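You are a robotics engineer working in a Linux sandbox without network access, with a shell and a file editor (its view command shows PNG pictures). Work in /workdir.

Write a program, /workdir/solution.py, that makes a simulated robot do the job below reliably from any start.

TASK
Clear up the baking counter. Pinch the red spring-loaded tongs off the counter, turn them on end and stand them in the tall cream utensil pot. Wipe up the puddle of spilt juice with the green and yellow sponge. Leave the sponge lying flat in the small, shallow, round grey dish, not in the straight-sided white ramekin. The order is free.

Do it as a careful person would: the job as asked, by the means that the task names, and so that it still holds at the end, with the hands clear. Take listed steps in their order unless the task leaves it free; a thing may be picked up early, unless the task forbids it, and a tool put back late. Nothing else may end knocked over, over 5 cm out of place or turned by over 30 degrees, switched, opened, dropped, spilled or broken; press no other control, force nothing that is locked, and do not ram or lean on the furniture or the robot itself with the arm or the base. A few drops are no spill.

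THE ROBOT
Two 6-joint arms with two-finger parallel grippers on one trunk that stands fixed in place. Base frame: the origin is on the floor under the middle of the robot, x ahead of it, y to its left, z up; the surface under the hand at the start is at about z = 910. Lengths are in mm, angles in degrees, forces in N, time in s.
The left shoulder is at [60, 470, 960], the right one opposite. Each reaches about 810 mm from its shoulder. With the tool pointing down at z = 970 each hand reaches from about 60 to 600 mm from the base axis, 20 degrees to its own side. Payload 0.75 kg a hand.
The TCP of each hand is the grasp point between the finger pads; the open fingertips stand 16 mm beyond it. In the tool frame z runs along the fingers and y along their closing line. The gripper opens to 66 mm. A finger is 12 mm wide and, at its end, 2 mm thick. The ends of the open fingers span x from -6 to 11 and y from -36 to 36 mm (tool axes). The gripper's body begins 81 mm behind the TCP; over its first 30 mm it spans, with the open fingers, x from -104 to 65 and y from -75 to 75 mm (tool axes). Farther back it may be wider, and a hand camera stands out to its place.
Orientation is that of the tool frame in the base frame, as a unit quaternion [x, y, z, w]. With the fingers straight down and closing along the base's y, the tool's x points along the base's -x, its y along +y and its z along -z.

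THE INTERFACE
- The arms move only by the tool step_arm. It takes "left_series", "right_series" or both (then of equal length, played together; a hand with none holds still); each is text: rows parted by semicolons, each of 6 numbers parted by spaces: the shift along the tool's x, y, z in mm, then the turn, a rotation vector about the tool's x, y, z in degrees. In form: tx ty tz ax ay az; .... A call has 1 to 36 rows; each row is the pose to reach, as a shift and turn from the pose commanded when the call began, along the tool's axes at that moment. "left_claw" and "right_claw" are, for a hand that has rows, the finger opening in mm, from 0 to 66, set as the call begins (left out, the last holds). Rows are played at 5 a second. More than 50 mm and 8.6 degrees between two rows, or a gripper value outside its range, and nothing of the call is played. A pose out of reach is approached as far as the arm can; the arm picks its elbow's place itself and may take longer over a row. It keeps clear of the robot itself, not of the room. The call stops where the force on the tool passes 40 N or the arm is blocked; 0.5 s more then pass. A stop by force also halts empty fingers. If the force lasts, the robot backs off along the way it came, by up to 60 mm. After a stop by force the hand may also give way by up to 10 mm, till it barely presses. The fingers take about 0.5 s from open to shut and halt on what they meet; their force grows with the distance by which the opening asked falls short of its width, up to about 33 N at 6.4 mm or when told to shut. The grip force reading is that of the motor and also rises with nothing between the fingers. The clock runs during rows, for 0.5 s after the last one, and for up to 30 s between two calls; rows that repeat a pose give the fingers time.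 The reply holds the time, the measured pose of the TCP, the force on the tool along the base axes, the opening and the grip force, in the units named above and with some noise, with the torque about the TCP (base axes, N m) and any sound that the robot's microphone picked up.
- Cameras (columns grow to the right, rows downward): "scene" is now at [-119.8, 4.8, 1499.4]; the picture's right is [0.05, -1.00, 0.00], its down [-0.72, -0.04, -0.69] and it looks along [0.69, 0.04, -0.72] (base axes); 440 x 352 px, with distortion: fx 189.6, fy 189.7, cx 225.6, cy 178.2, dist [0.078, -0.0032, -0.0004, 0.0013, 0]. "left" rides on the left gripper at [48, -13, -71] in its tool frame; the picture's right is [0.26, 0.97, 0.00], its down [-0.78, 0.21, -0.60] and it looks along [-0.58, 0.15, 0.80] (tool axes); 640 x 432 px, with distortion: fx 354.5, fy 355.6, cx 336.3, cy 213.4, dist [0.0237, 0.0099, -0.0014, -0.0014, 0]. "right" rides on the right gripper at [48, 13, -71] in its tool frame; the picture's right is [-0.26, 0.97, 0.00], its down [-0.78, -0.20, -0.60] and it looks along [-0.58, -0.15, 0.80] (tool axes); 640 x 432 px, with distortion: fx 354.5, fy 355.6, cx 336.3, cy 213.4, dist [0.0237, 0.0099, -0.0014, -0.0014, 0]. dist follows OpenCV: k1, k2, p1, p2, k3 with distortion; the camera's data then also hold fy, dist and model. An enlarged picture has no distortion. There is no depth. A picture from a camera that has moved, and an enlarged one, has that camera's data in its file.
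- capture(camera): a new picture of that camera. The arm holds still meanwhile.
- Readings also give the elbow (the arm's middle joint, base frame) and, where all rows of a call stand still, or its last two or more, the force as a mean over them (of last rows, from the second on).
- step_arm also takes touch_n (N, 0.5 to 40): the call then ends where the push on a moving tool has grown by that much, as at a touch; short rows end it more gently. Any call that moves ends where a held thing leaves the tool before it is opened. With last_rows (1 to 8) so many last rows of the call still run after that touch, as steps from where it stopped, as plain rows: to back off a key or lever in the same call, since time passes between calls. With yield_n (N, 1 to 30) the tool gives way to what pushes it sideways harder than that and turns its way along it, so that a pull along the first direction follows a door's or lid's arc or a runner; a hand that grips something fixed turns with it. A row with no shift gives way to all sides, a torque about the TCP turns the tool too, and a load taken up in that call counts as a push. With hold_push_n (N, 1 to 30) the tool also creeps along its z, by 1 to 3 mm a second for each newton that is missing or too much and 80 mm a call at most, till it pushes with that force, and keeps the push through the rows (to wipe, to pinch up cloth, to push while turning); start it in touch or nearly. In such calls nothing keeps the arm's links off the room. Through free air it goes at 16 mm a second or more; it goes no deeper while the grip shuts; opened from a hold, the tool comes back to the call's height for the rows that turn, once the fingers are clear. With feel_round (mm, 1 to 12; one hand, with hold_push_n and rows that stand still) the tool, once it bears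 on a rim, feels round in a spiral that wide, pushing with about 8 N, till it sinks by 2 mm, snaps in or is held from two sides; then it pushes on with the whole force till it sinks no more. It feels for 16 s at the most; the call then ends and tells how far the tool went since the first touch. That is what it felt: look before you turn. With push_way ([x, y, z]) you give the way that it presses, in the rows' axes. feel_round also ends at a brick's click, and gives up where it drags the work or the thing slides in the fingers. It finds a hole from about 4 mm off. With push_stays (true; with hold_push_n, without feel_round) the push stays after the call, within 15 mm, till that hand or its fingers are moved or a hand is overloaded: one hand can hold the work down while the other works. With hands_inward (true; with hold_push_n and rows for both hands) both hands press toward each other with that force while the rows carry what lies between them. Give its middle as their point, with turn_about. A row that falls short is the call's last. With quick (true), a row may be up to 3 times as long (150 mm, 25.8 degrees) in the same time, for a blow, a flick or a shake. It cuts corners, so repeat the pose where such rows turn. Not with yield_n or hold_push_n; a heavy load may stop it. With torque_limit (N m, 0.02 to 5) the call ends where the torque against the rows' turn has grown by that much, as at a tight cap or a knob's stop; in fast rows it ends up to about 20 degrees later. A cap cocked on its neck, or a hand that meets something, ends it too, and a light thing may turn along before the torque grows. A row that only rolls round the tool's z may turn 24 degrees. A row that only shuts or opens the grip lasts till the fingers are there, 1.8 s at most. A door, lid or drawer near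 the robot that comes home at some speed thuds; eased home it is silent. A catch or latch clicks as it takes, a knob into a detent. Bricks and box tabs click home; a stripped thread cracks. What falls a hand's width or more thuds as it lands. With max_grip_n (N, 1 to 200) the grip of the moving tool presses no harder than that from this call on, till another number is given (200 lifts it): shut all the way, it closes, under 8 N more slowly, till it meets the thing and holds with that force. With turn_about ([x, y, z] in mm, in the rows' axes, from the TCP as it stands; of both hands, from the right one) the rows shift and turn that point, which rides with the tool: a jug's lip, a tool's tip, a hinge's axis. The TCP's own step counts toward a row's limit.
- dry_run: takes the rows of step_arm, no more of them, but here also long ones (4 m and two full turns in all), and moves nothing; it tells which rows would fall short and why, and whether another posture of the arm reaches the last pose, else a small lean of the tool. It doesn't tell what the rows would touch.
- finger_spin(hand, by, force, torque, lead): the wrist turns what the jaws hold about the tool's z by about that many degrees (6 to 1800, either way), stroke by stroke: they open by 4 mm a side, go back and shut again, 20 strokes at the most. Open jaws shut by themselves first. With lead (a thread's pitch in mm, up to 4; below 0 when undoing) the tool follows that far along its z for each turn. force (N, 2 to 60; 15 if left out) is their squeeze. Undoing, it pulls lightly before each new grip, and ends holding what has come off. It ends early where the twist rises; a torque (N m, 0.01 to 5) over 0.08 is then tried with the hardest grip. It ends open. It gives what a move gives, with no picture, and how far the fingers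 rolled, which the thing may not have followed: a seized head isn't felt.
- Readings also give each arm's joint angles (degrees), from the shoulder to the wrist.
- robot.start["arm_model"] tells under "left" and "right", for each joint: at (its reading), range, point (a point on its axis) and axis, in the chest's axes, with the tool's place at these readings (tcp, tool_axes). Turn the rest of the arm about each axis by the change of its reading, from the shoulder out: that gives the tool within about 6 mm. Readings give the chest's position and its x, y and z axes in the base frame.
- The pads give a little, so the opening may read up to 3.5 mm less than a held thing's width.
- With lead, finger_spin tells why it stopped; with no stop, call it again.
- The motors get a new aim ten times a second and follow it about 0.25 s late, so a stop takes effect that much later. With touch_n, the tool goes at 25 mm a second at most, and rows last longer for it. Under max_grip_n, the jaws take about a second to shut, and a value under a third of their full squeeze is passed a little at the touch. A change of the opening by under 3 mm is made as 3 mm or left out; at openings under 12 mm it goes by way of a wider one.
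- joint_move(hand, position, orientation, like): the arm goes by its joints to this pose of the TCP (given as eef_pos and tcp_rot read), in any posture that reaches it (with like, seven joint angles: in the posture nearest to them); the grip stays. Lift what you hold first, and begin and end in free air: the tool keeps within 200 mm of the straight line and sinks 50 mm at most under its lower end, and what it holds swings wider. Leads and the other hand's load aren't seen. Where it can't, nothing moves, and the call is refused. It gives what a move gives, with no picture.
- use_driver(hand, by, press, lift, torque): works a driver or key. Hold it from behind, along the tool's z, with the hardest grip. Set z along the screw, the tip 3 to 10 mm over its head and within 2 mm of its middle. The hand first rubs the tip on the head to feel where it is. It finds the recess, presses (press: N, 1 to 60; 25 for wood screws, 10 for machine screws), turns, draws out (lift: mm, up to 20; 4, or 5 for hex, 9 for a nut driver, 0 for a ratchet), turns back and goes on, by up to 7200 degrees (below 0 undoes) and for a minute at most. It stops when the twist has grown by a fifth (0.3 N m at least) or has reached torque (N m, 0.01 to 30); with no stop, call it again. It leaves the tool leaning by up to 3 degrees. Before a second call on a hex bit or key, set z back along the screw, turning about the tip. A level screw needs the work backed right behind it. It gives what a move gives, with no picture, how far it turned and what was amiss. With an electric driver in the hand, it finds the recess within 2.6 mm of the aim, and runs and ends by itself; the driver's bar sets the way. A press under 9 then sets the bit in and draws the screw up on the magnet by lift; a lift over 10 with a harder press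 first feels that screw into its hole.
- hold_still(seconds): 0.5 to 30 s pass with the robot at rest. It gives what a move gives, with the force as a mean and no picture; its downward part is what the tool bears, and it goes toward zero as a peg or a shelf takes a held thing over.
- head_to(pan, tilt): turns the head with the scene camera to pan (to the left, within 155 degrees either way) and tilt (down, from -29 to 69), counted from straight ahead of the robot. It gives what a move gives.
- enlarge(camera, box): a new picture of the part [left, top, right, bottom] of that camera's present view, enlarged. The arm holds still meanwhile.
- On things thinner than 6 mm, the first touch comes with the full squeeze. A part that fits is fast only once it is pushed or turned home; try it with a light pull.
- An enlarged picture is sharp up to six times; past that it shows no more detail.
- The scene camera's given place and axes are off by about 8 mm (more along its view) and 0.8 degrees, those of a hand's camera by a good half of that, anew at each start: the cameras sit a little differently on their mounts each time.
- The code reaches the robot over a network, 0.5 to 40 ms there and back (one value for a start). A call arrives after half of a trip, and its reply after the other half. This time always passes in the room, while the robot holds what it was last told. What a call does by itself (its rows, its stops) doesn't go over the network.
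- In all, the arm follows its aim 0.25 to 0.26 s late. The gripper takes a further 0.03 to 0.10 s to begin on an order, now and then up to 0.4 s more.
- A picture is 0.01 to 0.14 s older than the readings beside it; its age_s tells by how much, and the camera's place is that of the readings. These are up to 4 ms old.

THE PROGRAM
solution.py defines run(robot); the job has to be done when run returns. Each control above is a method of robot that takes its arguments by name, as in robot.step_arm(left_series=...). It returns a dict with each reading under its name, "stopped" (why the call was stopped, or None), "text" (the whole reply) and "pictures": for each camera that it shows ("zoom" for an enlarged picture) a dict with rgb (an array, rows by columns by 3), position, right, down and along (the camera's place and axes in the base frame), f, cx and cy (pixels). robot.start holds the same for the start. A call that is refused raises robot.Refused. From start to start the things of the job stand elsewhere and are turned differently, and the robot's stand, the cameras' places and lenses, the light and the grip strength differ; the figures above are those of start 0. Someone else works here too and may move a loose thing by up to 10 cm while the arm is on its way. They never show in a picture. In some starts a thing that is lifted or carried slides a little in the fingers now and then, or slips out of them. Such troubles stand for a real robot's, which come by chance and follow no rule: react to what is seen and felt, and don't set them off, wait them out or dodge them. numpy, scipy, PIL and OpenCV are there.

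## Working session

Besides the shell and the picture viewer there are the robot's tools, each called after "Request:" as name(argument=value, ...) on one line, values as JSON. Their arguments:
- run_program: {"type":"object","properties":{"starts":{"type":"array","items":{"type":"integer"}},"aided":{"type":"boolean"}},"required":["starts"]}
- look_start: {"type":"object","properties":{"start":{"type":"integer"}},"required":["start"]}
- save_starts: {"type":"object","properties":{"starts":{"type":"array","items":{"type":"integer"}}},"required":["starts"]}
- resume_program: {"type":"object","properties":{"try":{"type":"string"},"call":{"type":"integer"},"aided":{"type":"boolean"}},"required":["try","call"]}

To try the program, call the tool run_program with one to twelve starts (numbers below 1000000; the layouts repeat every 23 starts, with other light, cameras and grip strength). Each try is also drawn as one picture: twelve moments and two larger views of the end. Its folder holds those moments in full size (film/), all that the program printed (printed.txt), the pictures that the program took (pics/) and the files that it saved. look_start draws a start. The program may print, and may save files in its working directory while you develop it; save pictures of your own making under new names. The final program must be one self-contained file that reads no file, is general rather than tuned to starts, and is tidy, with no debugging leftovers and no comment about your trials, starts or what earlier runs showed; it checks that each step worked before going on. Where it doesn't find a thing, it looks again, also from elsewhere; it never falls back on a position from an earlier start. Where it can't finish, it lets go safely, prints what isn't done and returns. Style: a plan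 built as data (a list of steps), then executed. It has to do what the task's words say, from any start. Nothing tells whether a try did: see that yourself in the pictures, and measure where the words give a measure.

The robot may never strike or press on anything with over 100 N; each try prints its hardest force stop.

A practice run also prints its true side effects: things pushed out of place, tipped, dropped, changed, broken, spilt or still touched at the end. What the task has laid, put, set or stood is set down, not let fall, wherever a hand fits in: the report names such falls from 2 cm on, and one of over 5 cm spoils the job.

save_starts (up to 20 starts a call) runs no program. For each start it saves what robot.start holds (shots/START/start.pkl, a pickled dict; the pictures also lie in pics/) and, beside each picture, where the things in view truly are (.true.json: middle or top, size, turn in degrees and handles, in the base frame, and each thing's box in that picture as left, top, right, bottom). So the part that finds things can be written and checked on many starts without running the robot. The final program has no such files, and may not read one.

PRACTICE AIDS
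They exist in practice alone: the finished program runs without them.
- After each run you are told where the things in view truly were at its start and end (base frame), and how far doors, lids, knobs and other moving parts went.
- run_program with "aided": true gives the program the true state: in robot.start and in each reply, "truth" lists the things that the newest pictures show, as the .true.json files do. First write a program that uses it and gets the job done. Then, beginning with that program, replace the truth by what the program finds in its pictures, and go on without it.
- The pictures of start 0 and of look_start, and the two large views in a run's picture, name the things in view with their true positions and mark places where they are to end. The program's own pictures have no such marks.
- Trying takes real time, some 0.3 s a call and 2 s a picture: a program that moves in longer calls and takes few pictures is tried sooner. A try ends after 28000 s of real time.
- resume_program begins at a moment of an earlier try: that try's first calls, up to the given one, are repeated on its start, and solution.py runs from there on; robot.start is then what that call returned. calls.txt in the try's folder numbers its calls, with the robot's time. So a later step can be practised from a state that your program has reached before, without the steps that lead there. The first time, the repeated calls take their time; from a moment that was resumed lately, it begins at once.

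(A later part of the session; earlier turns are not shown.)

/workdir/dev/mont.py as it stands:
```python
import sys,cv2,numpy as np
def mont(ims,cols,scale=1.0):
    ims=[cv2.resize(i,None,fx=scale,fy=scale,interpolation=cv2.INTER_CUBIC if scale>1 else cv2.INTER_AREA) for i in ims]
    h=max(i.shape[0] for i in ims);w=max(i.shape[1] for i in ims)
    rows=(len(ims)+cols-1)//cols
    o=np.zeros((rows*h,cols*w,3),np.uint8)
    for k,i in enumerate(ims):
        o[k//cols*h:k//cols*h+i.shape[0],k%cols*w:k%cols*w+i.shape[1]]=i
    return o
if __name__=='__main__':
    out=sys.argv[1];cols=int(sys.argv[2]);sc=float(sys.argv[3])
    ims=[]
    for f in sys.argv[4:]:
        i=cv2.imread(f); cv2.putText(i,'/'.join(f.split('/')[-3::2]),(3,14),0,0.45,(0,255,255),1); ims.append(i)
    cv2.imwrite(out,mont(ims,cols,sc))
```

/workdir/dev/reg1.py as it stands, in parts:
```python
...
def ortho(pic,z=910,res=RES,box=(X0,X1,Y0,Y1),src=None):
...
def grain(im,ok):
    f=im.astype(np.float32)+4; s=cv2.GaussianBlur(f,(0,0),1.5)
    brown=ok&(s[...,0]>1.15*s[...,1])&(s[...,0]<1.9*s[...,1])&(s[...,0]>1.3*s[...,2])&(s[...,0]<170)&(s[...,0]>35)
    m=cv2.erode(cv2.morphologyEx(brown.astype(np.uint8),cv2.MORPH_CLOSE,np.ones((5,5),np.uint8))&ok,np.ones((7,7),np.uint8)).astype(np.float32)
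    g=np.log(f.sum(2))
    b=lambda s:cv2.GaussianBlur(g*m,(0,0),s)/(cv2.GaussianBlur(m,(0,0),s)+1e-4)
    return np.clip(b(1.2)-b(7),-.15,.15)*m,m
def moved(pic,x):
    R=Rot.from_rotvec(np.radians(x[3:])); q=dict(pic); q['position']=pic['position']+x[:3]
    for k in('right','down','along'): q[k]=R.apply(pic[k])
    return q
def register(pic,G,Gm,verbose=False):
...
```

Request:
run_program(starts=[0,1,2,3,4,5,6,7,8,9,10,11], aided=true)

```text
start 0: the program ran to its end; ended at 1 s after 6 calls; force stops 0; side effects: cubby sponge was laid on the spill, not wiped over it; picture: runs/007_start0/film.png
truly, at the start (base frame, mm): tongs middle [341.0, 340.0, 925.0], turned 94.0 degrees; utensil pot middle [405.0, 77.0, 975.0], turned 98.0 degrees; sponge middle [500.0, -120.0, 926.0]; soap dish middle [331.0, -250.0, 926.0], turned -28.0 degrees; egg steamer lid middle [476.0, -630.0, 1024.0], turned to -0.0 degrees (shut 0.0, open 95.0); egg steamer switch middle [377.0, -618.0, 937.0], turned to 0.0 degrees (shut 0.0, open 16.0); egg steamer middle [481.0, -630.0, 949.0], turned -90.0 degrees; orange half middle [625.0, -425.0, 931.0], turned -90.0 degrees; stand mixer beater middle [710.0, 450.0, 1041.0], turned to 0.0 degrees (shut 0.0, open 180.0); mixer bowl middle [710.0, 432.0, 1026.0], turned -90.0 degrees; orange half middle [645.0, -345.0, 931.0], turned -90.0 degrees; flat plate middle [655.0, -390.0, 912.0], turned -90.0 degrees; juice glass middle [680.0, -560.0, 953.0], turned -90.0 degrees
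truly, at the end (base frame, mm): tongs middle [341.0, 340.0, 925.0], turned 94.0 degrees; utensil pot middle [405.0, 77.0, 975.0], turned 98.0 degrees; sponge middle [500.0, -120.0, 926.0]; soap dish middle [331.0, -250.0, 926.0], turned -28.0 degrees; egg steamer lid middle [476.0, -630.0, 1024.0], turned to -0.0 degrees (shut 0.0, open 95.0); egg steamer switch middle [377.0, -618.0, 937.0], turned to 0.0 degrees (shut 0.0, open 16.0); egg steamer middle [481.0, -630.0, 949.0], turned -90.0 degrees; orange half middle [625.0, -425.0, 931.0], turned -90.0 degrees; stand mixer beater middle [710.0, 450.0, 1041.0], turned to 0.0 degrees (shut 0.0, open 180.0); mixer bowl middle [710.0, 432.0, 1026.0], turned -90.0 degrees; orange half middle [645.0, -345.0, 931.0], turned -90.0 degrees; flat plate middle [655.0, -390.0, 912.0], turned -90.0 degrees; juice glass middle [680.0, -560.0, 953.0], turned -90.0 degrees
truly, parts that move: egg steamer lid turns from 0 (shut) to 95 (open) degrees: -0 at the start, -0 to -0 on the way, -0 at the end; egg steamer switch turns from 0 (shut) to 16 (open) degrees: 0 at the start, 0 to 0 on the way, 0 at the end; stand mixer beater turns from 0 (shut) to 180 (open) degrees: 0 at the start, 0 to 0 on the way, 0 at the end

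start 1: the program ran to its end; ended at 1 s after 6 calls; force stops 0; side effects: cubby sponge was laid on the spill, not wiped over it; picture: runs/007_start1/film.png
truly, at the start (base frame, mm): tongs middle [293.0, 231.0, 925.0], turned -125.0 degrees; utensil pot middle [421.0, 14.0, 975.0], turned 68.0 degrees; sponge middle [450.0, -120.0, 926.0]; soap dish middle [450.0, -262.0, 926.0], turned -106.0 degrees; egg steamer lid middle [426.0, -630.0, 1024.0], turned to -0.0 degrees (shut 0.0, open 95.0); egg steamer switch middle [327.0, -618.0, 937.0], turned to 0.0 degrees (shut 0.0, open 16.0); egg steamer middle [431.0, -630.0, 949.0], turned -90.0 degrees; orange half middle [575.0, -425.0, 931.0], turned -90.0 degrees; stand mixer beater middle [660.0, 450.0, 1041.0], turned to 0.0 degrees (shut 0.0, open 180.0); mixer bowl middle [660.0, 432.0, 1026.0], turned -90.0 degrees; orange half middle [595.0, -345.0, 931.0], turned -90.0 degrees; flat plate middle [605.0, -390.0, 912.0], turned -90.0 degrees; juice glass middle [630.0, -560.0, 953.0], turned -90.0 degrees; orange half middle [650.0, -400.0, 931.0], turned -90.0 degrees; egg middle [568.0, -212.0, 934.0], turned -176.0 degrees; stand mixer head middle [741.0, 450.0, 1196.0], turned to -0.0 degrees (shut 0.0, open 50.0)
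truly, at the end (base frame, mm): tongs middle [293.0, 231.0, 925.0], turned -125.0 degrees; utensil pot middle [421.0, 14.0, 975.0], turned 68.0 degrees; sponge middle [450.0, -120.0, 926.0]; soap dish middle [450.0, -262.0, 926.0], turned -106.0 degrees; egg steamer lid middle [426.0, -630.0, 1024.0], turned to -0.0 degrees (shut 0.0, open 95.0); egg steamer switch middle [327.0, -618.0, 937.0], turned to 0.0 degrees (shut 0.0, open 16.0); egg steamer middle [431.0, -630.0, 949.0], turned -90.0 degrees; orange half middle [575.0, -425.0, 931.0], turned -90.0 degrees; stand mixer beater middle [660.0, 450.0, 1041.0], turned to 0.0 degrees (shut 0.0, open 180.0); mixer bowl middle [660.0, 432.0, 1026.0], turned -90.0 degrees; orange half middle [595.0, -345.0, 931.0], turned -90.0 degrees; flat plate middle [605.0, -390.0, 912.0], turned -90.0 degrees; juice glass middle [630.0, -560.0, 953.0], turned -90.0 degrees; orange half middle [650.0, -400.0, 931.0], turned -90.0 degrees; egg middle [568.0, -212.0, 934.0], turned -176.0 degrees; stand mixer head middle [741.0, 450.0, 1196.0], turned to -0.0 degrees (shut 0.0, open 50.0)
truly, parts that move: egg steamer lid turns from 0 (shut) to 95 (open) degrees: -0 at the start, -0 to -0 on the way, -0 at the end; egg steamer switch turns from 0 (shut) to 16 (open) degrees: 0 at the start, 0 to 0 on the way, 0 at the end; stand mixer beater turns from 0 (shut) to 180 (open) degrees: 0 at the start, 0 to 0 on the way, 0 at the end; stand mixer head turns from 0 (shut) to 50 (open) degrees: -0 at the start, -0 to -0 on the way, -0 at the end

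start 2: the program ran to its end; ended at 1 s after 6 calls; force stops 0; side effects: cubby sponge was laid on the spill, not wiped over it; picture: runs/007_start2/film.png
truly, at the start (base frame, mm): tongs middle [431.0, 282.0, 925.0], turned 107.0 degrees; utensil pot middle [388.0, 14.0, 975.0], turned -157.0 degrees; sponge middle [542.0, -131.0, 926.0]; soap dish middle [417.0, -312.0, 926.0], turned 137.0 degrees; egg steamer lid middle [526.0, -630.0, 1024.0], turned to -0.0 degrees (shut 0.0, open 95.0); egg steamer middle [531.0, -630.0, 949.0], turned -90.0 degrees; orange half middle [675.0, -425.0, 931.0], turned -90.0 degrees
truly, at the end (base frame, mm): tongs middle [431.0, 282.0, 925.0], turned 107.0 degrees; utensil pot middle [388.0, 14.0, 975.0], turned -157.0 degrees; sponge middle [542.0, -131.0, 926.0]; soap dish middle [417.0, -312.0, 926.0], turned 137.0 degrees; egg steamer switch middle [427.0, -618.0, 937.0], turned to 0.0 degrees (shut 0.0, open 16.0); egg steamer lid middle [526.0, -630.0, 1024.0], turned to -0.0 degrees (shut 0.0, open 95.0); egg steamer middle [531.0, -630.0, 949.0], turned -90.0 degrees; orange half middle [675.0, -425.0, 931.0], turned -90.0 degrees
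truly, parts that move: egg steamer lid turns from 0 (shut) to 95 (open) degrees: -0 at the start, -0 to -0 on the way, -0 at the end; egg steamer switch turns from 0 (shut) to 16 (open) degrees: 0 at the start, 0 to 0 on the way, 0 at the end

start 3: the program ran to its end; ended at 1 s after 6 calls; force stops 0; side effects: cubby sponge was laid on the spill, not wiped over it; picture: runs/007_start3/film.png
truly, at the start (base frame, mm): tongs middle [420.0, 325.0, 925.0], turned -116.0 degrees; utensil pot middle [394.0, 48.0, 975.0], turned 10.0 degrees; sponge middle [496.0, -161.0, 926.0]; soap dish middle [379.0, -270.0, 926.0], turned -79.0 degrees; egg steamer lid middle [476.0, -580.0, 1024.0], turned to -0.0 degrees (shut 0.0, open 95.0); egg steamer switch middle [377.0, -568.0, 937.0], turned to 0.0 degrees (shut 0.0, open 16.0); egg steamer middle [481.0, -580.0, 949.0], turned -90.0 degrees; orange half middle [625.0, -375.0, 931.0], turned -90.0 degrees; stand mixer beater middle [710.0, 500.0, 1041.0], turned to 0.0 degrees (shut 0.0, open 180.0); mixer bowl middle [710.0, 482.0, 1026.0], turned -90.0 degrees; juice glass middle [680.0, -510.0, 953.0], turned -90.0 degrees
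truly, at the end (base frame, mm): tongs middle [420.0, 325.0, 925.0], turned -116.0 degrees; utensil pot middle [394.0, 48.0, 975.0], turned 10.0 degrees; sponge middle [496.0, -161.0, 926.0]; soap dish middle [379.0, -270.0, 926.0], turned -79.0 degrees; egg steamer lid middle [476.0, -580.0, 1024.0], turned to -0.0 degrees (shut 0.0, open 95.0); egg steamer switch middle [377.0, -568.0, 937.0], turned to 0.0 degrees (shut 0.0, open 16.0); egg steamer middle [481.0, -580.0, 949.0], turned -90.0 degrees; orange half middle [625.0, -375.0, 931.0], turned -90.0 degrees; stand mixer beater middle [710.0, 500.0, 1041.0], turned to 0.0 degrees (shut 0.0, open 180.0); mixer bowl middle [710.0, 482.0, 1026.0], turned -90.0 degrees; juice glass middle [680.0, -510.0, 953.0], turned -90.0 degrees
truly, parts that move: egg steamer lid turns from 0 (shut) to 95 (open) degrees: -0 at the start, -0 to -0 on the way, -0 at the end; egg steamer switch turns from 0 (shut) to 16 (open) degrees: 0 at the start, 0 to 0 on the way, 0 at the end; stand mixer beater turns from 0 (shut) to 180 (open) degrees: 0 at the start, 0 to 0 on the way, 0 at the end

start 4: the program ran to its end; ended at 1 s after 6 calls; force stops 0; side effects: cubby sponge was laid on the spill, not wiped over it; picture: runs/007_start4/film.png
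truly, at the start (base frame, mm): tongs middle [373.0, 159.0, 925.0], turned -160.0 degrees; utensil pot middle [361.0, -32.0, 975.0], turned -164.0 degrees; sponge middle [500.0, -170.0, 926.0]; soap dish middle [367.0, -333.0, 926.0], turned -122.0 degrees; stand mixer beater middle [710.0, 400.0, 1041.0], turned to 0.0 degrees (shut 0.0, open 180.0); egg middle [618.0, -262.0, 934.0], turned -176.0 degrees; mixer bowl middle [710.0, 382.0, 1026.0], turned -90.0 degrees; egg middle [617.0, -205.0, 934.0], turned 147.0 degrees
truly, at the end (base frame, mm): tongs middle [373.0, 159.0, 925.0], turned -160.0 degrees; utensil pot middle [361.0, -32.0, 975.0], turned -164.0 degrees; sponge middle [500.0, -170.0, 926.0]; soap dish middle [367.0, -333.0, 926.0], turned -122.0 degrees; stand mixer beater middle [710.0, 400.0, 1041.0], turned to 0.0 degrees (shut 0.0, open 180.0); egg middle [618.0, -262.0, 934.0], turned -176.0 degrees; mixer bowl middle [710.0, 382.0, 1026.0], turned -90.0 degrees; egg middle [617.0, -205.0, 934.0], turned 147.0 degrees
truly, parts that move: stand mixer beater turns from 0 (shut) to 180 (open) degrees: 0 at the start, 0 to 0 on the way, 0 at the end

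start 5: the program ran to its end; ended at 1 s after 6 calls; force stops 0; side effects: cubby sponge was laid on the spill, not wiped over it; picture: runs/007_start5/film.png
truly, at the start (base frame, mm): tongs middle [359.0, 255.0, 925.0], turned 115.0 degrees; utensil pot middle [479.0, 12.0, 975.0], turned 175.0 degrees; sponge middle [484.0, -141.0, 926.0]; soap dish middle [337.0, -281.0, 926.0], turned 160.0 degrees; egg steamer lid middle [476.0, -630.0, 1024.0], turned to -0.0 degrees (shut 0.0, open 95.0); egg steamer switch middle [377.0, -618.0, 937.0], turned to 0.0 degrees (shut 0.0, open 16.0); egg steamer middle [481.0, -630.0, 949.0], turned -90.0 degrees; orange half middle [625.0, -425.0, 931.0], turned -90.0 degrees; stand mixer beater middle [710.0, 450.0, 1041.0], turned to 0.0 degrees (shut 0.0, open 180.0); mixer bowl middle [710.0, 432.0, 1026.0], turned -90.0 degrees; orange half middle [645.0, -345.0, 931.0], turned -90.0 degrees; flat plate middle [655.0, -390.0, 912.0], turned -90.0 degrees; juice glass middle [680.0, -560.0, 953.0], turned -90.0 degrees
truly, at the end (base frame, mm): tongs middle [359.0, 255.0, 925.0], turned 115.0 degrees; utensil pot middle [479.0, 12.0, 975.0], turned 175.0 degrees; sponge middle [484.0, -141.0, 926.0]; soap dish middle [337.0, -281.0, 926.0], turned 160.0 degrees; egg steamer lid middle [476.0, -630.0, 1024.0], turned to -0.0 degrees (shut 0.0, open 95.0); egg steamer switch middle [377.0, -618.0, 937.0], turned to 0.0 degrees (shut 0.0, open 16.0); egg steamer middle [481.0, -630.0, 949.0], turned -90.0 degrees; orange half middle [625.0, -425.0, 931.0], turned -90.0 degrees; stand mixer beater middle [710.0, 450.0, 1041.0], turned to 0.0 degrees (shut 0.0, open 180.0); mixer bowl middle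 [710.0, 432.0, 1026.0], turned -90.0 degrees; orange half middle [645.0, -345.0, 931.0], turned -90.0 degrees; flat plate middle [655.0, -390.0, 912.0], turned -90.0 degrees; juice glass middle [680.0, -560.0, 953.0], turned -90.0 degrees
truly, parts that move: egg steamer lid turns from 0 (shut) to 95 (open) degrees: -0 at the start, -0 to -0 on the way, -0 at the end; egg steamer switch turns from 0 (shut) to 16 (open) degrees: 0 at the start, 0 to 0 on the way, 0 at the end; stand mixer beater turns from 0 (shut) to 180 (open) degrees: 0 at the start, 0 to 0 on the way, 0 at the end

start 6: the program ran to its end; ended at 1 s after 6 calls; force stops 0; side effects: cubby sponge was laid on the spill, not wiped over it; picture: runs/007_start6/film.png
truly, at the start (base frame, mm): tongs middle [380.0, 89.0, 925.0], turned -163.0 degrees; utensil pot middle [450.0, -50.0, 975.0], turned -90.0 degrees; sponge middle [499.0, -182.0, 926.0]; soap dish middle [411.0, -359.0, 926.0], turned 132.0 degrees; stand mixer beater middle [710.0, 400.0, 1041.0], turned to 0.0 degrees (shut 0.0, open 180.0); mixer bowl middle [710.0, 382.0, 1026.0], turned -90.0 degrees
truly, at the end (base frame, mm): tongs middle [380.0, 89.0, 925.0], turned -163.0 degrees; utensil pot middle [450.0, -50.0, 975.0], turned -90.0 degrees; sponge middle [499.0, -182.0, 926.0]; soap dish middle [411.0, -359.0, 926.0], turned 132.0 degrees; stand mixer beater middle [710.0, 400.0, 1041.0], turned to 0.0 degrees (shut 0.0, open 180.0); mixer bowl middle [710.0, 382.0, 1026.0], turned -90.0 degrees
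truly, parts that move: stand mixer beater turns from 0 (shut) to 180 (open) degrees: 0 at the start, 0 to 0 on the way, 0 at the end

start 7: the program ran to its end; ended at 1 s after 6 calls; force stops 0; side effects: cubby sponge was laid on the spill, not wiped over it; picture: runs/007_start7/film.png
truly, at the start (base frame, mm): tongs middle [330.0, 307.0, 925.0], turned -90.0 degrees; utensil pot middle [420.0, 45.0, 975.0], turned -104.0 degrees; sponge middle [437.0, -125.0, 926.0]; soap dish middle [372.0, -375.0, 926.0], turned 160.0 degrees; egg steamer lid middle [426.0, -630.0, 1024.0], turned to -0.0 degrees (shut 0.0, open 95.0); egg steamer switch middle [327.0, -618.0, 937.0], turned to 0.0 degrees (shut 0.0, open 16.0); egg steamer middle [431.0, -630.0, 949.0], turned -90.0 degrees; orange half middle [575.0, -425.0, 931.0], turned -90.0 degrees; stand mixer beater middle [660.0, 450.0, 1041.0], turned to 0.0 degrees (shut 0.0, open 180.0); mixer bowl middle [660.0, 432.0, 1026.0], turned -90.0 degrees; orange half middle [595.0, -345.0, 931.0], turned -90.0 degrees; flat plate middle [605.0, -390.0, 912.0], turned -90.0 degrees; juice glass middle [630.0, -560.0, 953.0], turned -90.0 degrees; orange half middle [650.0, -400.0, 931.0], turned -90.0 degrees; egg middle [568.0, -212.0, 934.0], turned -176.0 degrees; stand mixer head middle [741.0, 450.0, 1196.0], turned to -0.0 degrees (shut 0.0, open 50.0)
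truly, at the end (base frame, mm): tongs middle [330.0, 307.0, 925.0], turned -90.0 degrees; utensil pot middle [420.0, 45.0, 975.0], turned -104.0 degrees; sponge middle [437.0, -125.0, 926.0]; soap dish middle [372.0, -375.0, 926.0], turned 160.0 degrees; egg steamer lid middle [426.0, -630.0, 1024.0], turned to -0.0 degrees (shut 0.0, open 95.0); egg steamer switch middle [327.0, -618.0, 937.0], turned to 0.0 degrees (shut 0.0, open 16.0); egg steamer middle [431.0, -630.0, 949.0], turned -90.0 degrees; orange half middle [575.0, -425.0, 931.0], turned -90.0 degrees; stand mixer beater middle [660.0, 450.0, 1041.0], turned to 0.0 degrees (shut 0.0, open 180.0); mixer bowl middle [660.0, 432.0, 1026.0], turned -90.0 degrees; orange half middle [595.0, -345.0, 931.0], turned -90.0 degrees; flat plate middle [605.0, -390.0, 912.0], turned -90.0 degrees; juice glass middle [630.0, -560.0, 953.0], turned -90.0 degrees; orange half middle [650.0, -400.0, 931.0], turned -90.0 degrees; egg middle [568.0, -212.0, 934.0], turned -176.0 degrees; stand mixer head middle [741.0, 450.0, 1196.0], turned to -0.0 degrees (shut 0.0, open 50.0)
truly, parts that move: egg steamer lid turns from 0 (shut) to 95 (open) degrees: -0 at the start, -0 to -0 on the way, -0 at the end; egg steamer switch turns from 0 (shut) to 16 (open) degrees: 0 at the start, 0 to 0 on the way, 0 at the end; stand mixer beater turns from 0 (shut) to 180 (open) degrees: 0 at the start, 0 to 0 on the way, 0 at the end; stand mixer head turns from 0 (shut) to 50 (open) degrees: -0 at the start, -0 to -0 on the way, -0 at the end

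start 8: the program ran to its end; ended at 1 s after 6 calls; force stops 0; side effects: cubby sponge was laid on the spill, not wiped over it; picture: runs/007_start8/film.png
truly, at the start (base frame, mm): tongs middle [402.0, 304.0, 925.0], turned -178.0 degrees; utensil pot middle [460.0, 80.0, 975.0], turned 99.0 degrees; sponge middle [507.0, -166.0, 926.0]; soap dish middle [452.0, -285.0, 926.0], turned -92.0 degrees; egg steamer lid middle [476.0, -630.0, 1024.0], turned to -0.0 degrees (shut 0.0, open 95.0); egg steamer switch middle [377.0, -618.0, 937.0], turned to 0.0 degrees (shut 0.0, open 16.0); egg steamer middle [481.0, -630.0, 949.0], turned -90.0 degrees; orange half middle [625.0, -425.0, 931.0], turned -90.0 degrees; stand mixer beater middle [710.0, 450.0, 1041.0], turned to 0.0 degrees (shut 0.0, open 180.0); mixer bowl middle [710.0, 432.0, 1026.0], turned -90.0 degrees; orange half middle [645.0, -345.0, 931.0], turned -90.0 degrees; flat plate middle [655.0, -390.0, 912.0], turned -90.0 degrees; juice glass middle [680.0, -560.0, 953.0], turned -90.0 degrees
truly, at the end (base frame, mm): tongs middle [402.0, 304.0, 925.0], turned -178.0 degrees; utensil pot middle [460.0, 80.0, 975.0], turned 99.0 degrees; sponge middle [507.0, -166.0, 926.0]; soap dish middle [452.0, -285.0, 926.0], turned -92.0 degrees; egg steamer lid middle [476.0, -630.0, 1024.0], turned to -0.0 degrees (shut 0.0, open 95.0); egg steamer switch middle [377.0, -618.0, 937.0], turned to 0.0 degrees (shut 0.0, open 16.0); egg steamer middle [481.0, -630.0, 949.0], turned -90.0 degrees; orange half middle [625.0, -425.0, 931.0], turned -90.0 degrees; stand mixer beater middle [710.0, 450.0, 1041.0], turned to 0.0 degrees (shut 0.0, open 180.0); mixer bowl middle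 [710.0, 432.0, 1026.0], turned -90.0 degrees; orange half middle [645.0, -345.0, 931.0], turned -90.0 degrees; flat plate middle [655.0, -390.0, 912.0], turned -90.0 degrees; juice glass middle [680.0, -560.0, 953.0], turned -90.0 degrees
truly, parts that move: egg steamer lid turns from 0 (shut) to 95 (open) degrees: -0 at the start, -0 to -0 on the way, -0 at the end; egg steamer switch turns from 0 (shut) to 16 (open) degrees: 0 at the start, 0 to 0 on the way, 0 at the end; stand mixer beater turns from 0 (shut) to 180 (open) degrees: 0 at the start, 0 to 0 on the way, 0 at the end

start 9: the program ran to its end; ended at 1 s after 6 calls; force stops 0; side effects: cubby sponge was laid on the spill, not wiped over it; picture: runs/007_start9/film.png
truly, at the start (base frame, mm): tongs middle [312.0, 183.0, 925.0], turned -144.0 degrees; utensil pot middle [376.0, 14.0, 975.0], turned -89.0 degrees; sponge middle [439.0, -106.0, 926.0]; soap dish middle [384.0, -257.0, 926.0], turned -84.0 degrees; egg steamer lid middle [426.0, -630.0, 1024.0], turned to -0.0 degrees (shut 0.0, open 95.0); egg steamer switch middle [327.0, -618.0, 937.0], turned to 0.0 degrees (shut 0.0, open 16.0); egg steamer middle [431.0, -630.0, 949.0], turned -90.0 degrees; orange half middle [575.0, -425.0, 931.0], turned -90.0 degrees; stand mixer beater middle [660.0, 450.0, 1041.0], turned to 0.0 degrees (shut 0.0, open 180.0); mixer bowl middle [660.0, 432.0, 1026.0], turned -90.0 degrees; orange half middle [595.0, -345.0, 931.0], turned -90.0 degrees; flat plate middle [605.0, -390.0, 912.0], turned -90.0 degrees; juice glass middle [630.0, -560.0, 953.0], turned -90.0 degrees; orange half middle [650.0, -400.0, 931.0], turned -90.0 degrees; egg middle [568.0, -212.0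, 934.0], turned -176.0 degrees; stand mixer head middle [741.0, 450.0, 1196.0], turned to -0.0 degrees (shut 0.0, open 50.0)
truly, at the end (base frame, mm): tongs middle [312.0, 183.0, 925.0], turned -144.0 degrees; utensil pot middle [376.0, 14.0, 975.0], turned -89.0 degrees; sponge middle [439.0, -106.0, 926.0]; soap dish middle [384.0, -257.0, 926.0], turned -84.0 degrees; egg steamer lid middle [426.0, -630.0, 1024.0], turned to -0.0 degrees (shut 0.0, open 95.0); egg steamer switch middle [327.0, -618.0, 937.0], turned to 0.0 degrees (shut 0.0, open 16.0); egg steamer middle [431.0, -630.0, 949.0], turned -90.0 degrees; orange half middle [575.0, -425.0, 931.0], turned -90.0 degrees; stand mixer beater middle [660.0, 450.0, 1041.0], turned to 0.0 degrees (shut 0.0, open 180.0); mixer bowl middle [660.0, 432.0, 1026.0], turned -90.0 degrees; orange half middle [595.0, -345.0, 931.0], turned -90.0 degrees; flat plate middle [605.0, -390.0, 912.0], turned -90.0 degrees; juice glass middle [630.0, -560.0, 953.0], turned -90.0 degrees; orange half middle [650.0, -400.0, 931.0], turned -90.0 degrees; egg middle [568.0, -212.0, 934.0], turned -176.0 degrees; stand mixer head middle [741.0, 450.0, 1196.0], turned to -0.0 degrees (shut 0.0, open 50.0)
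truly, parts that move: egg steamer lid turns from 0 (shut) to 95 (open) degrees: -0 at the start, -0 to -0 on the way, -0 at the end; egg steamer switch turns from 0 (shut) to 16 (open) degrees: 0 at the start, 0 to 0 on the way, 0 at the end; stand mixer beater turns from 0 (shut) to 180 (open) degrees: 0 at the start, 0 to 0 on the way, 0 at the end; stand mixer head turns from 0 (shut) to 50 (open) degrees: -0 at the start, -0 to -0 on the way, -0 at the end

start 10: the program ran to its end; ended at 1 s after 6 calls; force stops 0; side effects: cubby sponge was laid on the spill, not wiped over it; picture: runs/007_start10/film.png
truly, at the start (base frame, mm): tongs middle [492.0, 370.0, 925.0], turned 4.0 degrees; utensil pot middle [482.0, 44.0, 975.0], turned 16.0 degrees; sponge middle [549.0, -139.0, 926.0]; soap dish middle [450.0, -395.0, 926.0], turned -128.0 degrees; egg steamer switch middle [427.0, -618.0, 937.0], turned to 0.0 degrees (shut 0.0, open 16.0); egg steamer lid middle [526.0, -630.0, 1024.0], turned to -0.0 degrees (shut 0.0, open 95.0); egg steamer middle [531.0, -630.0, 949.0], turned -90.0 degrees; orange half middle [675.0, -425.0, 931.0], turned -90.0 degrees
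truly, at the end (base frame, mm): tongs middle [492.0, 370.0, 925.0], turned 4.0 degrees; utensil pot middle [482.0, 44.0, 975.0], turned 16.0 degrees; sponge middle [549.0, -139.0, 926.0]; soap dish middle [450.0, -395.0, 926.0], turned -128.0 degrees; egg steamer switch middle [427.0, -618.0, 937.0], turned to 0.0 degrees (shut 0.0, open 16.0); egg steamer lid middle [526.0, -630.0, 1024.0], turned to -0.0 degrees (shut 0.0, open 95.0); egg steamer middle [531.0, -630.0, 949.0], turned -90.0 degrees; orange half middle [675.0, -425.0, 931.0], turned -90.0 degrees
truly, parts that move: egg steamer switch turns from 0 (shut) to 16 (open) degrees: 0 at the start, 0 to 0 on the way, 0 at the end; egg steamer lid turns from 0 (shut) to 95 (open) degrees: -0 at the start, -0 to -0 on the way, -0 at the end

start 11: the program ran to its end; ended at 1 s after 6 calls; force stops 0; side effects: cubby sponge was laid on the spill, not wiped over it; picture: runs/007_start11/film.png
truly, at the start (base frame, mm): tongs middle [342.0, 331.0, 925.0], turned -81.0 degrees; utensil pot middle [430.0, 5.0, 975.0], turned 82.0 degrees; sponge middle [406.0, -222.0, 926.0]; soap dish middle [373.0, -324.0, 926.0], turned -106.0 degrees; egg steamer lid middle [426.0, -630.0, 1024.0], turned to -0.0 degrees (shut 0.0, open 95.0); egg steamer switch middle [327.0, -618.0, 937.0], turned to 0.0 degrees (shut 0.0, open 16.0); egg steamer middle [431.0, -630.0, 949.0], turned -90.0 degrees; orange half middle [575.0, -425.0, 931.0], turned -90.0 degrees; stand mixer beater middle [660.0, 450.0, 1041.0], turned to 0.0 degrees (shut 0.0, open 180.0); mixer bowl middle [660.0, 432.0, 1026.0], turned -90.0 degrees; orange half middle [595.0, -345.0, 931.0], turned -90.0 degrees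; flat plate middle [605.0, -390.0, 912.0], turned -90.0 degrees; juice glass middle [630.0, -560.0, 953.0], turned -90.0 degrees; orange half middle [650.0, -400.0, 931.0], turned -90.0 degrees; egg middle [568.0, -212.0, 934.0], turned -176.0 degrees; stand mixer head middle [741.0, 450.0, 1196.0], turned to -0.0 degrees (shut 0.0, open 50.0)
truly, at the end (base frame, mm): tongs middle [342.0, 331.0, 925.0], turned -81.0 degrees; utensil pot middle [430.0, 5.0, 975.0], turned 82.0 degrees; sponge middle [406.0, -222.0, 926.0]; soap dish middle [373.0, -324.0, 926.0], turned -106.0 degrees; egg steamer lid middle [426.0, -630.0, 1024.0], turned to -0.0 degrees (shut 0.0, open 95.0); egg steamer switch middle [327.0, -618.0, 937.0], turned to 0.0 degrees (shut 0.0, open 16.0); egg steamer middle [431.0, -630.0, 949.0], turned -90.0 degrees; orange half middle [575.0, -425.0, 931.0], turned -90.0 degrees; stand mixer beater middle [660.0, 450.0, 1041.0], turned to 0.0 degrees (shut 0.0, open 180.0); mixer bowl middle [660.0, 432.0, 1026.0], turned -90.0 degrees; orange half middle [595.0, -345.0, 931.0], turned -90.0 degrees; flat plate middle [605.0, -390.0, 912.0], turned -90.0 degrees; juice glass middle [630.0, -560.0, 953.0], turned -90.0 degrees; orange half middle [650.0, -400.0, 931.0], turned -90.0 degrees; egg middle [568.0, -212.0, 934.0], turned -176.0 degrees; stand mixer head middle [741.0, 450.0, 1196.0], turned to -0.0 degrees (shut 0.0, open 50.0)
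truly, parts that move: egg steamer lid turns from 0 (shut) to 95 (open) degrees: -0 at the start, -0 to -0 on the way, -0 at the end; egg steamer switch turns from 0 (shut) to 16 (open) degrees: 0 at the start, 0 to 0 on the way, 0 at the end; stand mixer beater turns from 0 (shut) to 180 (open) degrees: 0 at the start, 0 to 0 on the way, 0 at the end; stand mixer head turns from 0 (shut) to 50 (open) degrees: -0 at the start, -0 to -0 on the way, -0 at the end
```

```bash
cd /workdir; cat > dev/maps.py <<'E'
import sys; sys.path.insert(0,'dev')
from reg1 import *
ims=[]
for s in range(12):
    log=pickle.load(open(f'runs/007_start{s}/log.pkl','rb'))['log']; M=None
    for e in log:
        if e['tag']=='map':
            im,ok=ortho(e['pic'],box=(180,680,-560,600),res=2)
            if M is None: M=im;OK=ok
            else: M[ok&~OK]=im[ok&~OK]; OK|=ok
    ims.append(M[::-1,::-1,::-1].copy())
cv2.imwrite('view/m1.png',mont(ims,3))
E
python3 dev/maps.py
```

```text
(no output)
```

View /workdir/view/m1.png

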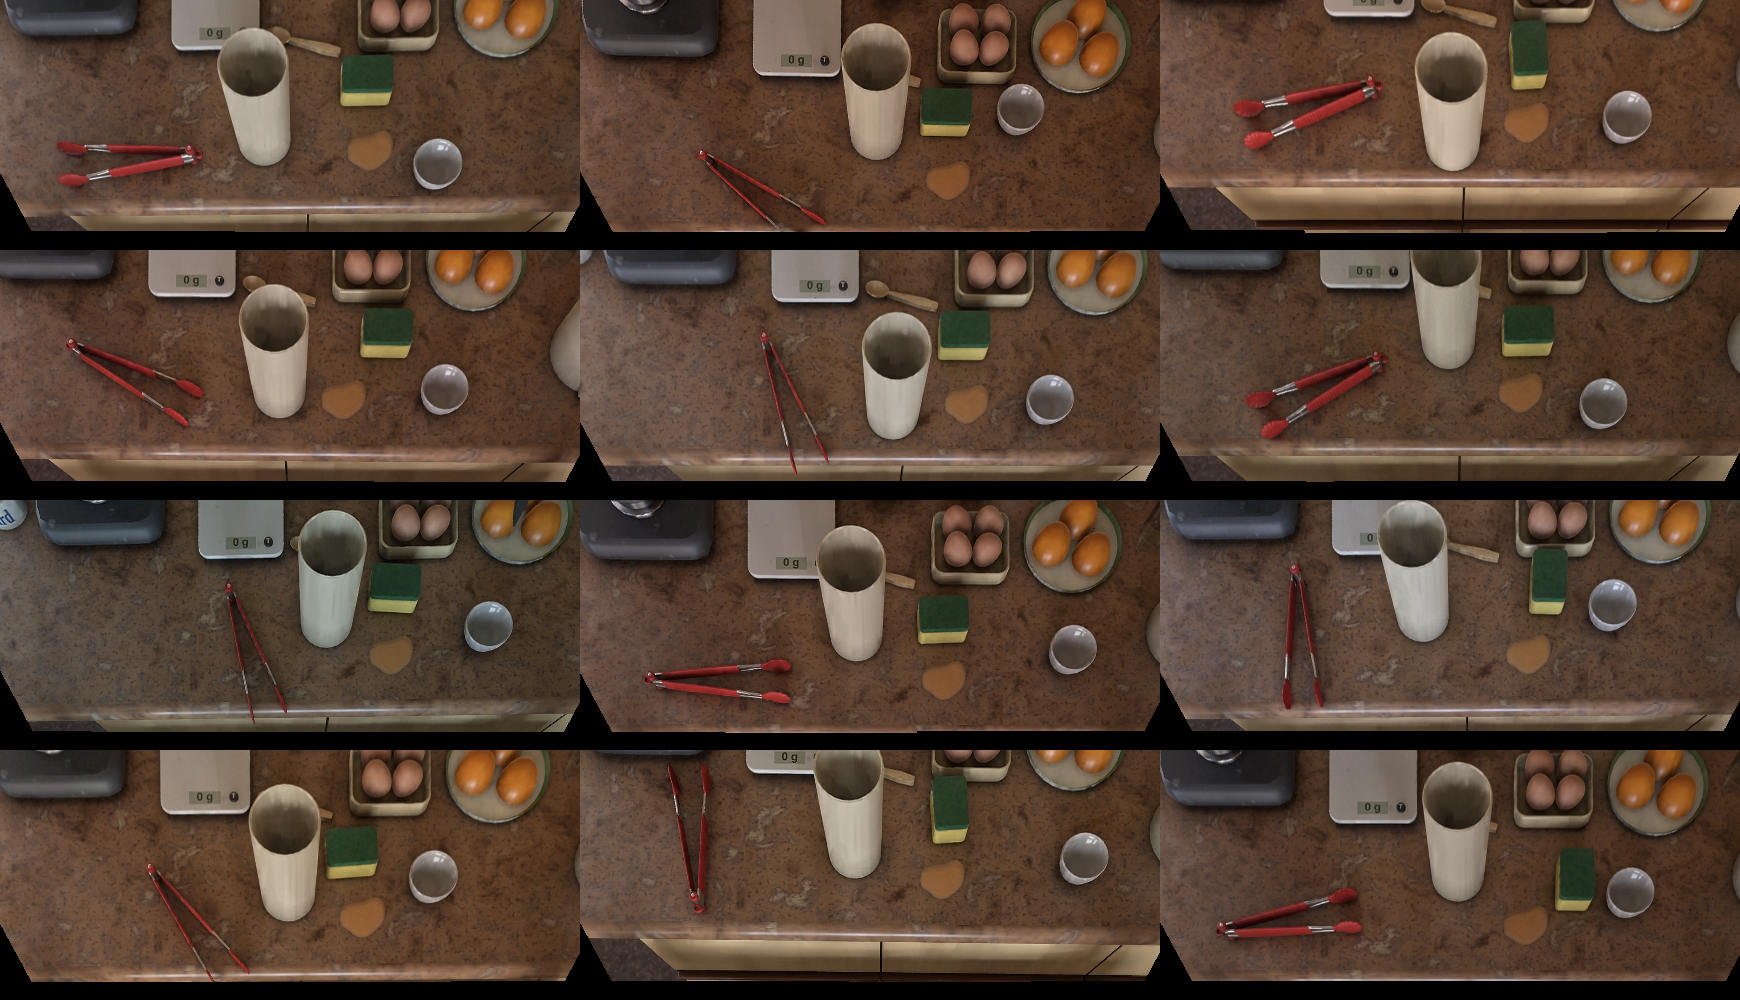

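```bash
cd /workdir; cat > dev/col.py <<'E'
import sys; sys.path.insert(0,'dev')
from reg1 import *
ims=[]
for s in (0,1,6,8):
    log=pickle.load(open(f'runs/007_start{s}/log.pkl','rb'))['log']; M=None
    for e in log:
        if e['tag']=='map':
            im,ok=ortho(e['pic'],box=(180,740,-500,560),res=1.75)
            if M is None: M=im;OK=ok
            else: M[ok&~OK]=im[ok&~OK]; OK|=ok
    ref=np.median(M[70:200][OK[70:200]],0); print(ref)
    L=np.log(cv2.GaussianBlur(M.astype(np.float32),(0,0),.7)+4)-np.log(ref+4)
    for ch in (L[...,0]-L[...,1],L[...,1]-L[...,2],L.mean(2)/2):
        ims.append(cv2.applyColorMap(np.clip(128+ch*200,0,255).astype(np.uint8)[::-1,::-1],cv2.COLORMAP_TURBO))
bar=cv2.applyColorMap(np.tile(np.clip(128+np.linspace(-.6,.6,606)*200,0,255).astype(np.uint8),(20,1)),cv2.COLORMAP_TURBO)
for v in np.arange(-.6,.6,.1): cv2.putText(bar,'|%.1f'%v,(int((v+.6)/1.2*606),15),0,.4,(255,255,255))
ims[0][-20:]=bar
cv2.imwrite('view/m1.png',mont(ims,3))
E
python3 dev/col.py
```

```text
[91. 66. 49.]
[88. 58. 40.]
[78. 64. 50.]
[91. 69. 56.]
```

View /workdir/view/m1.png

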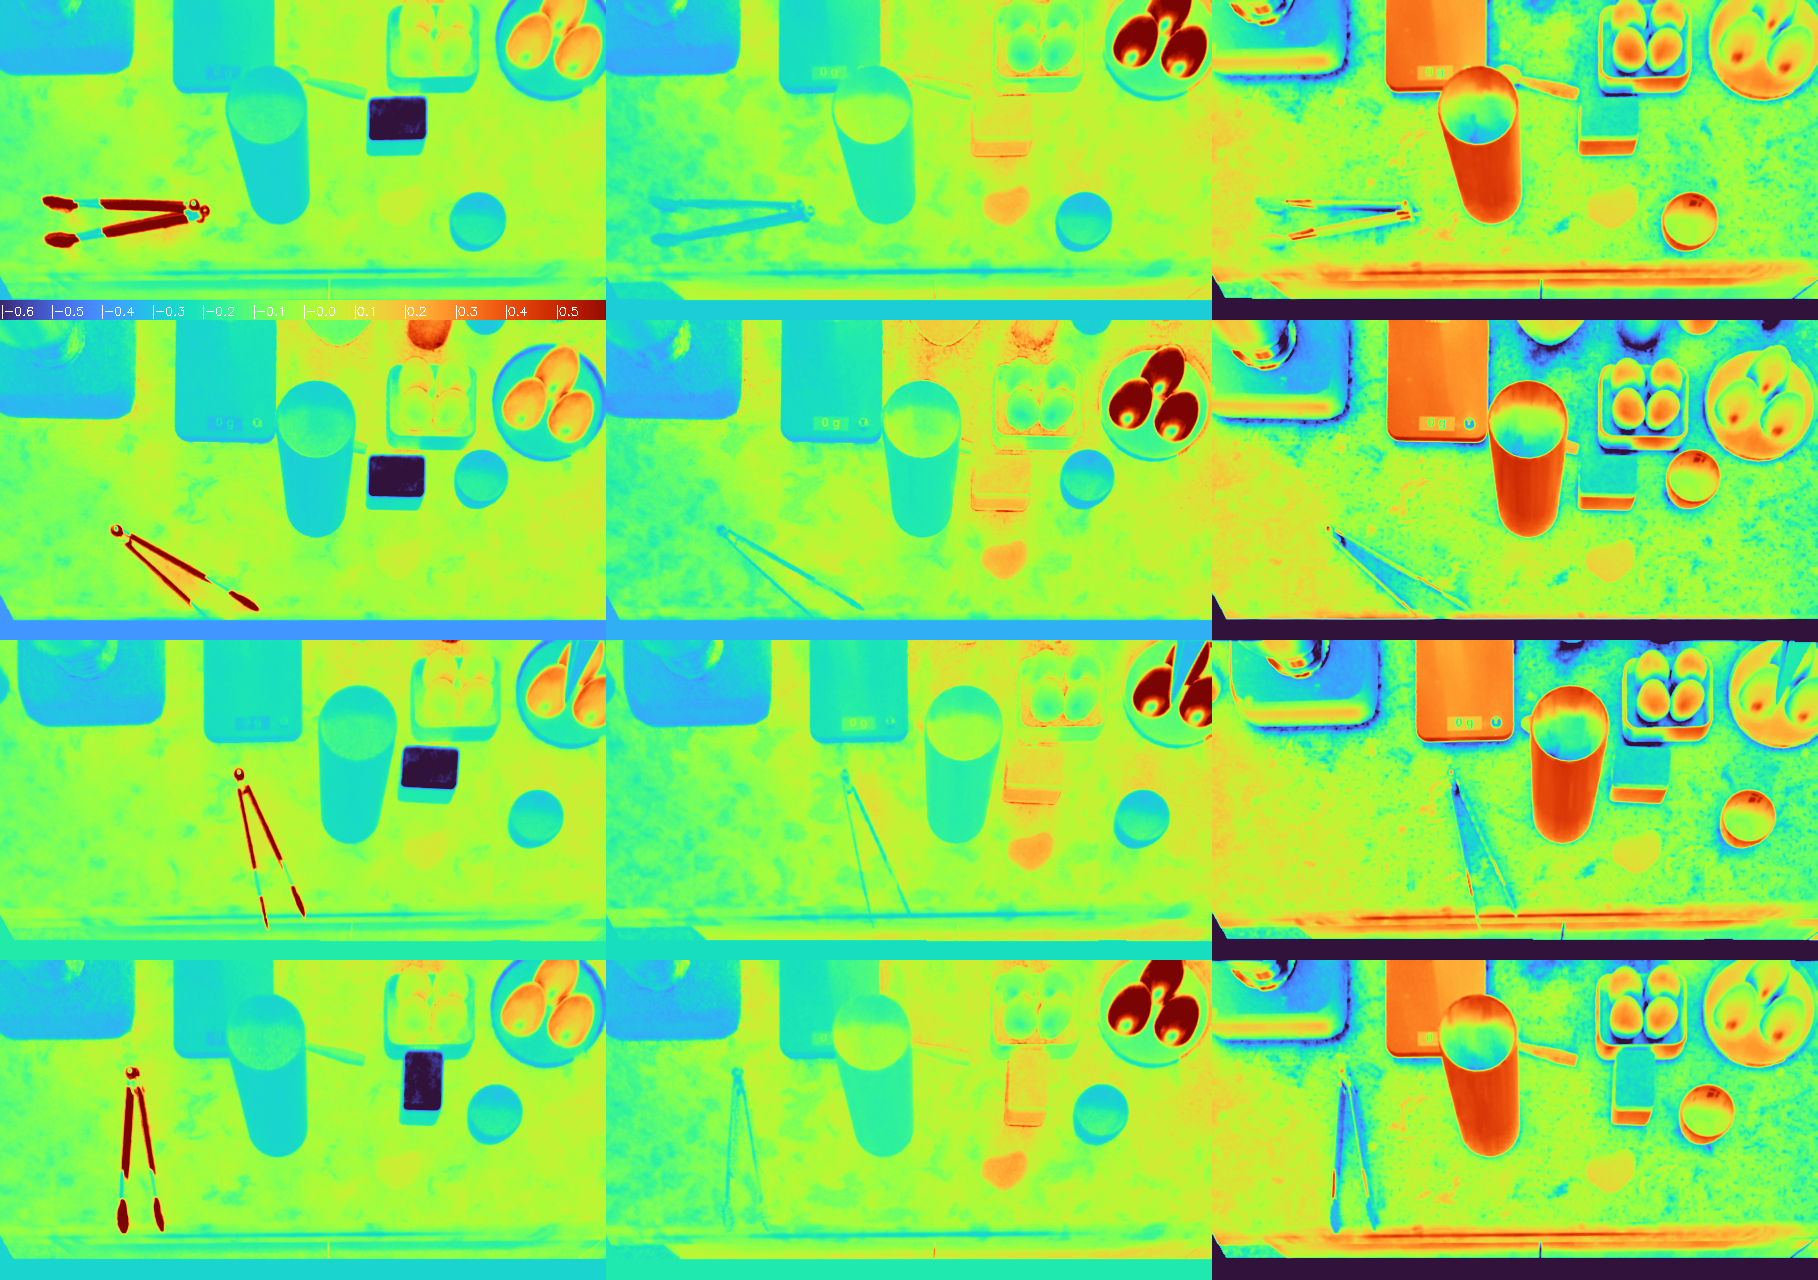

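```bash
cd /workdir; cat > dev/geo.py <<'E'
import sys; sys.path.insert(0,'dev')
from reg1 import *
D=pickle.load(open('runs/005_start0/log.pkl','rb')); log=D['log']
M=None
for e in log:
    if e['tag']=='map':
        im,ok=ortho(e['pic'])
        if M is None: M=im;OK=ok
        else: M[ok&~OK]=im[ok&~OK]; OK|=ok
G,Gm=grain(M,OK)
hs=[e for e in log if e['kind'] in('left','right')]; zs=[e['pic'] for e in log if e['tag']=='map']
def show(pic,z,box,res=.33):
    im=ortho(pic,z=z,res=res,box=box)[0]; im=(255*(im/255.)**.7).astype(np.uint8)[...,::-1].copy()
    for v in range((box[0]//20+1)*20,box[1],20): i=int((v-box[0])/res); cv2.line(im,(0,i),(12,i),(0,255,0)); cv2.putText(im,str(v),(12,i+4),0,.4,(0,255,255))
    for v in range((box[2]//20+1)*20,box[3],20): i=int((v-box[2])/res); cv2.line(im,(i,0),(i,12),(0,255,0)); cv2.putText(im,str(v),(i-12,24),0,.4,(0,255,255))
    return im
ims=[]
for i in (13,17):
    pic=moved(hs[i]['pic'],register(hs[i]['pic'],G,Gm)[0]); ims.append(show(pic,925,(280,400,170,480)))
ims.append(show(zs[0],925,(280,400,170,480)))
a=show(zs[1],1040,(340,460,10,140)); b=show(zs[1],910,(340,460,10,140)); ims.append(np.hstack([a,b]))
a=show(zs[2],941,(270,390,-310,-190)); b=show(zs[2],942,(440,560,-190,-60)); ims.append(np.hstack([a,b]))
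pic=moved(hs[10]['pic'],register(hs[10]['pic'],G,Gm)[0]);a=show(pic,941,(270,390,-310,-190))
pic=moved(hs[5]['pic'],register(hs[5]['pic'],G,Gm)[0]);b=show(pic,942,(440,560,-190,-60)); ims.append(np.hstack([a,b]))
cv2.imwrite('view/m1.png',mont(ims,2))
E
python3 dev/geo.py
```

```text
(no output)
```

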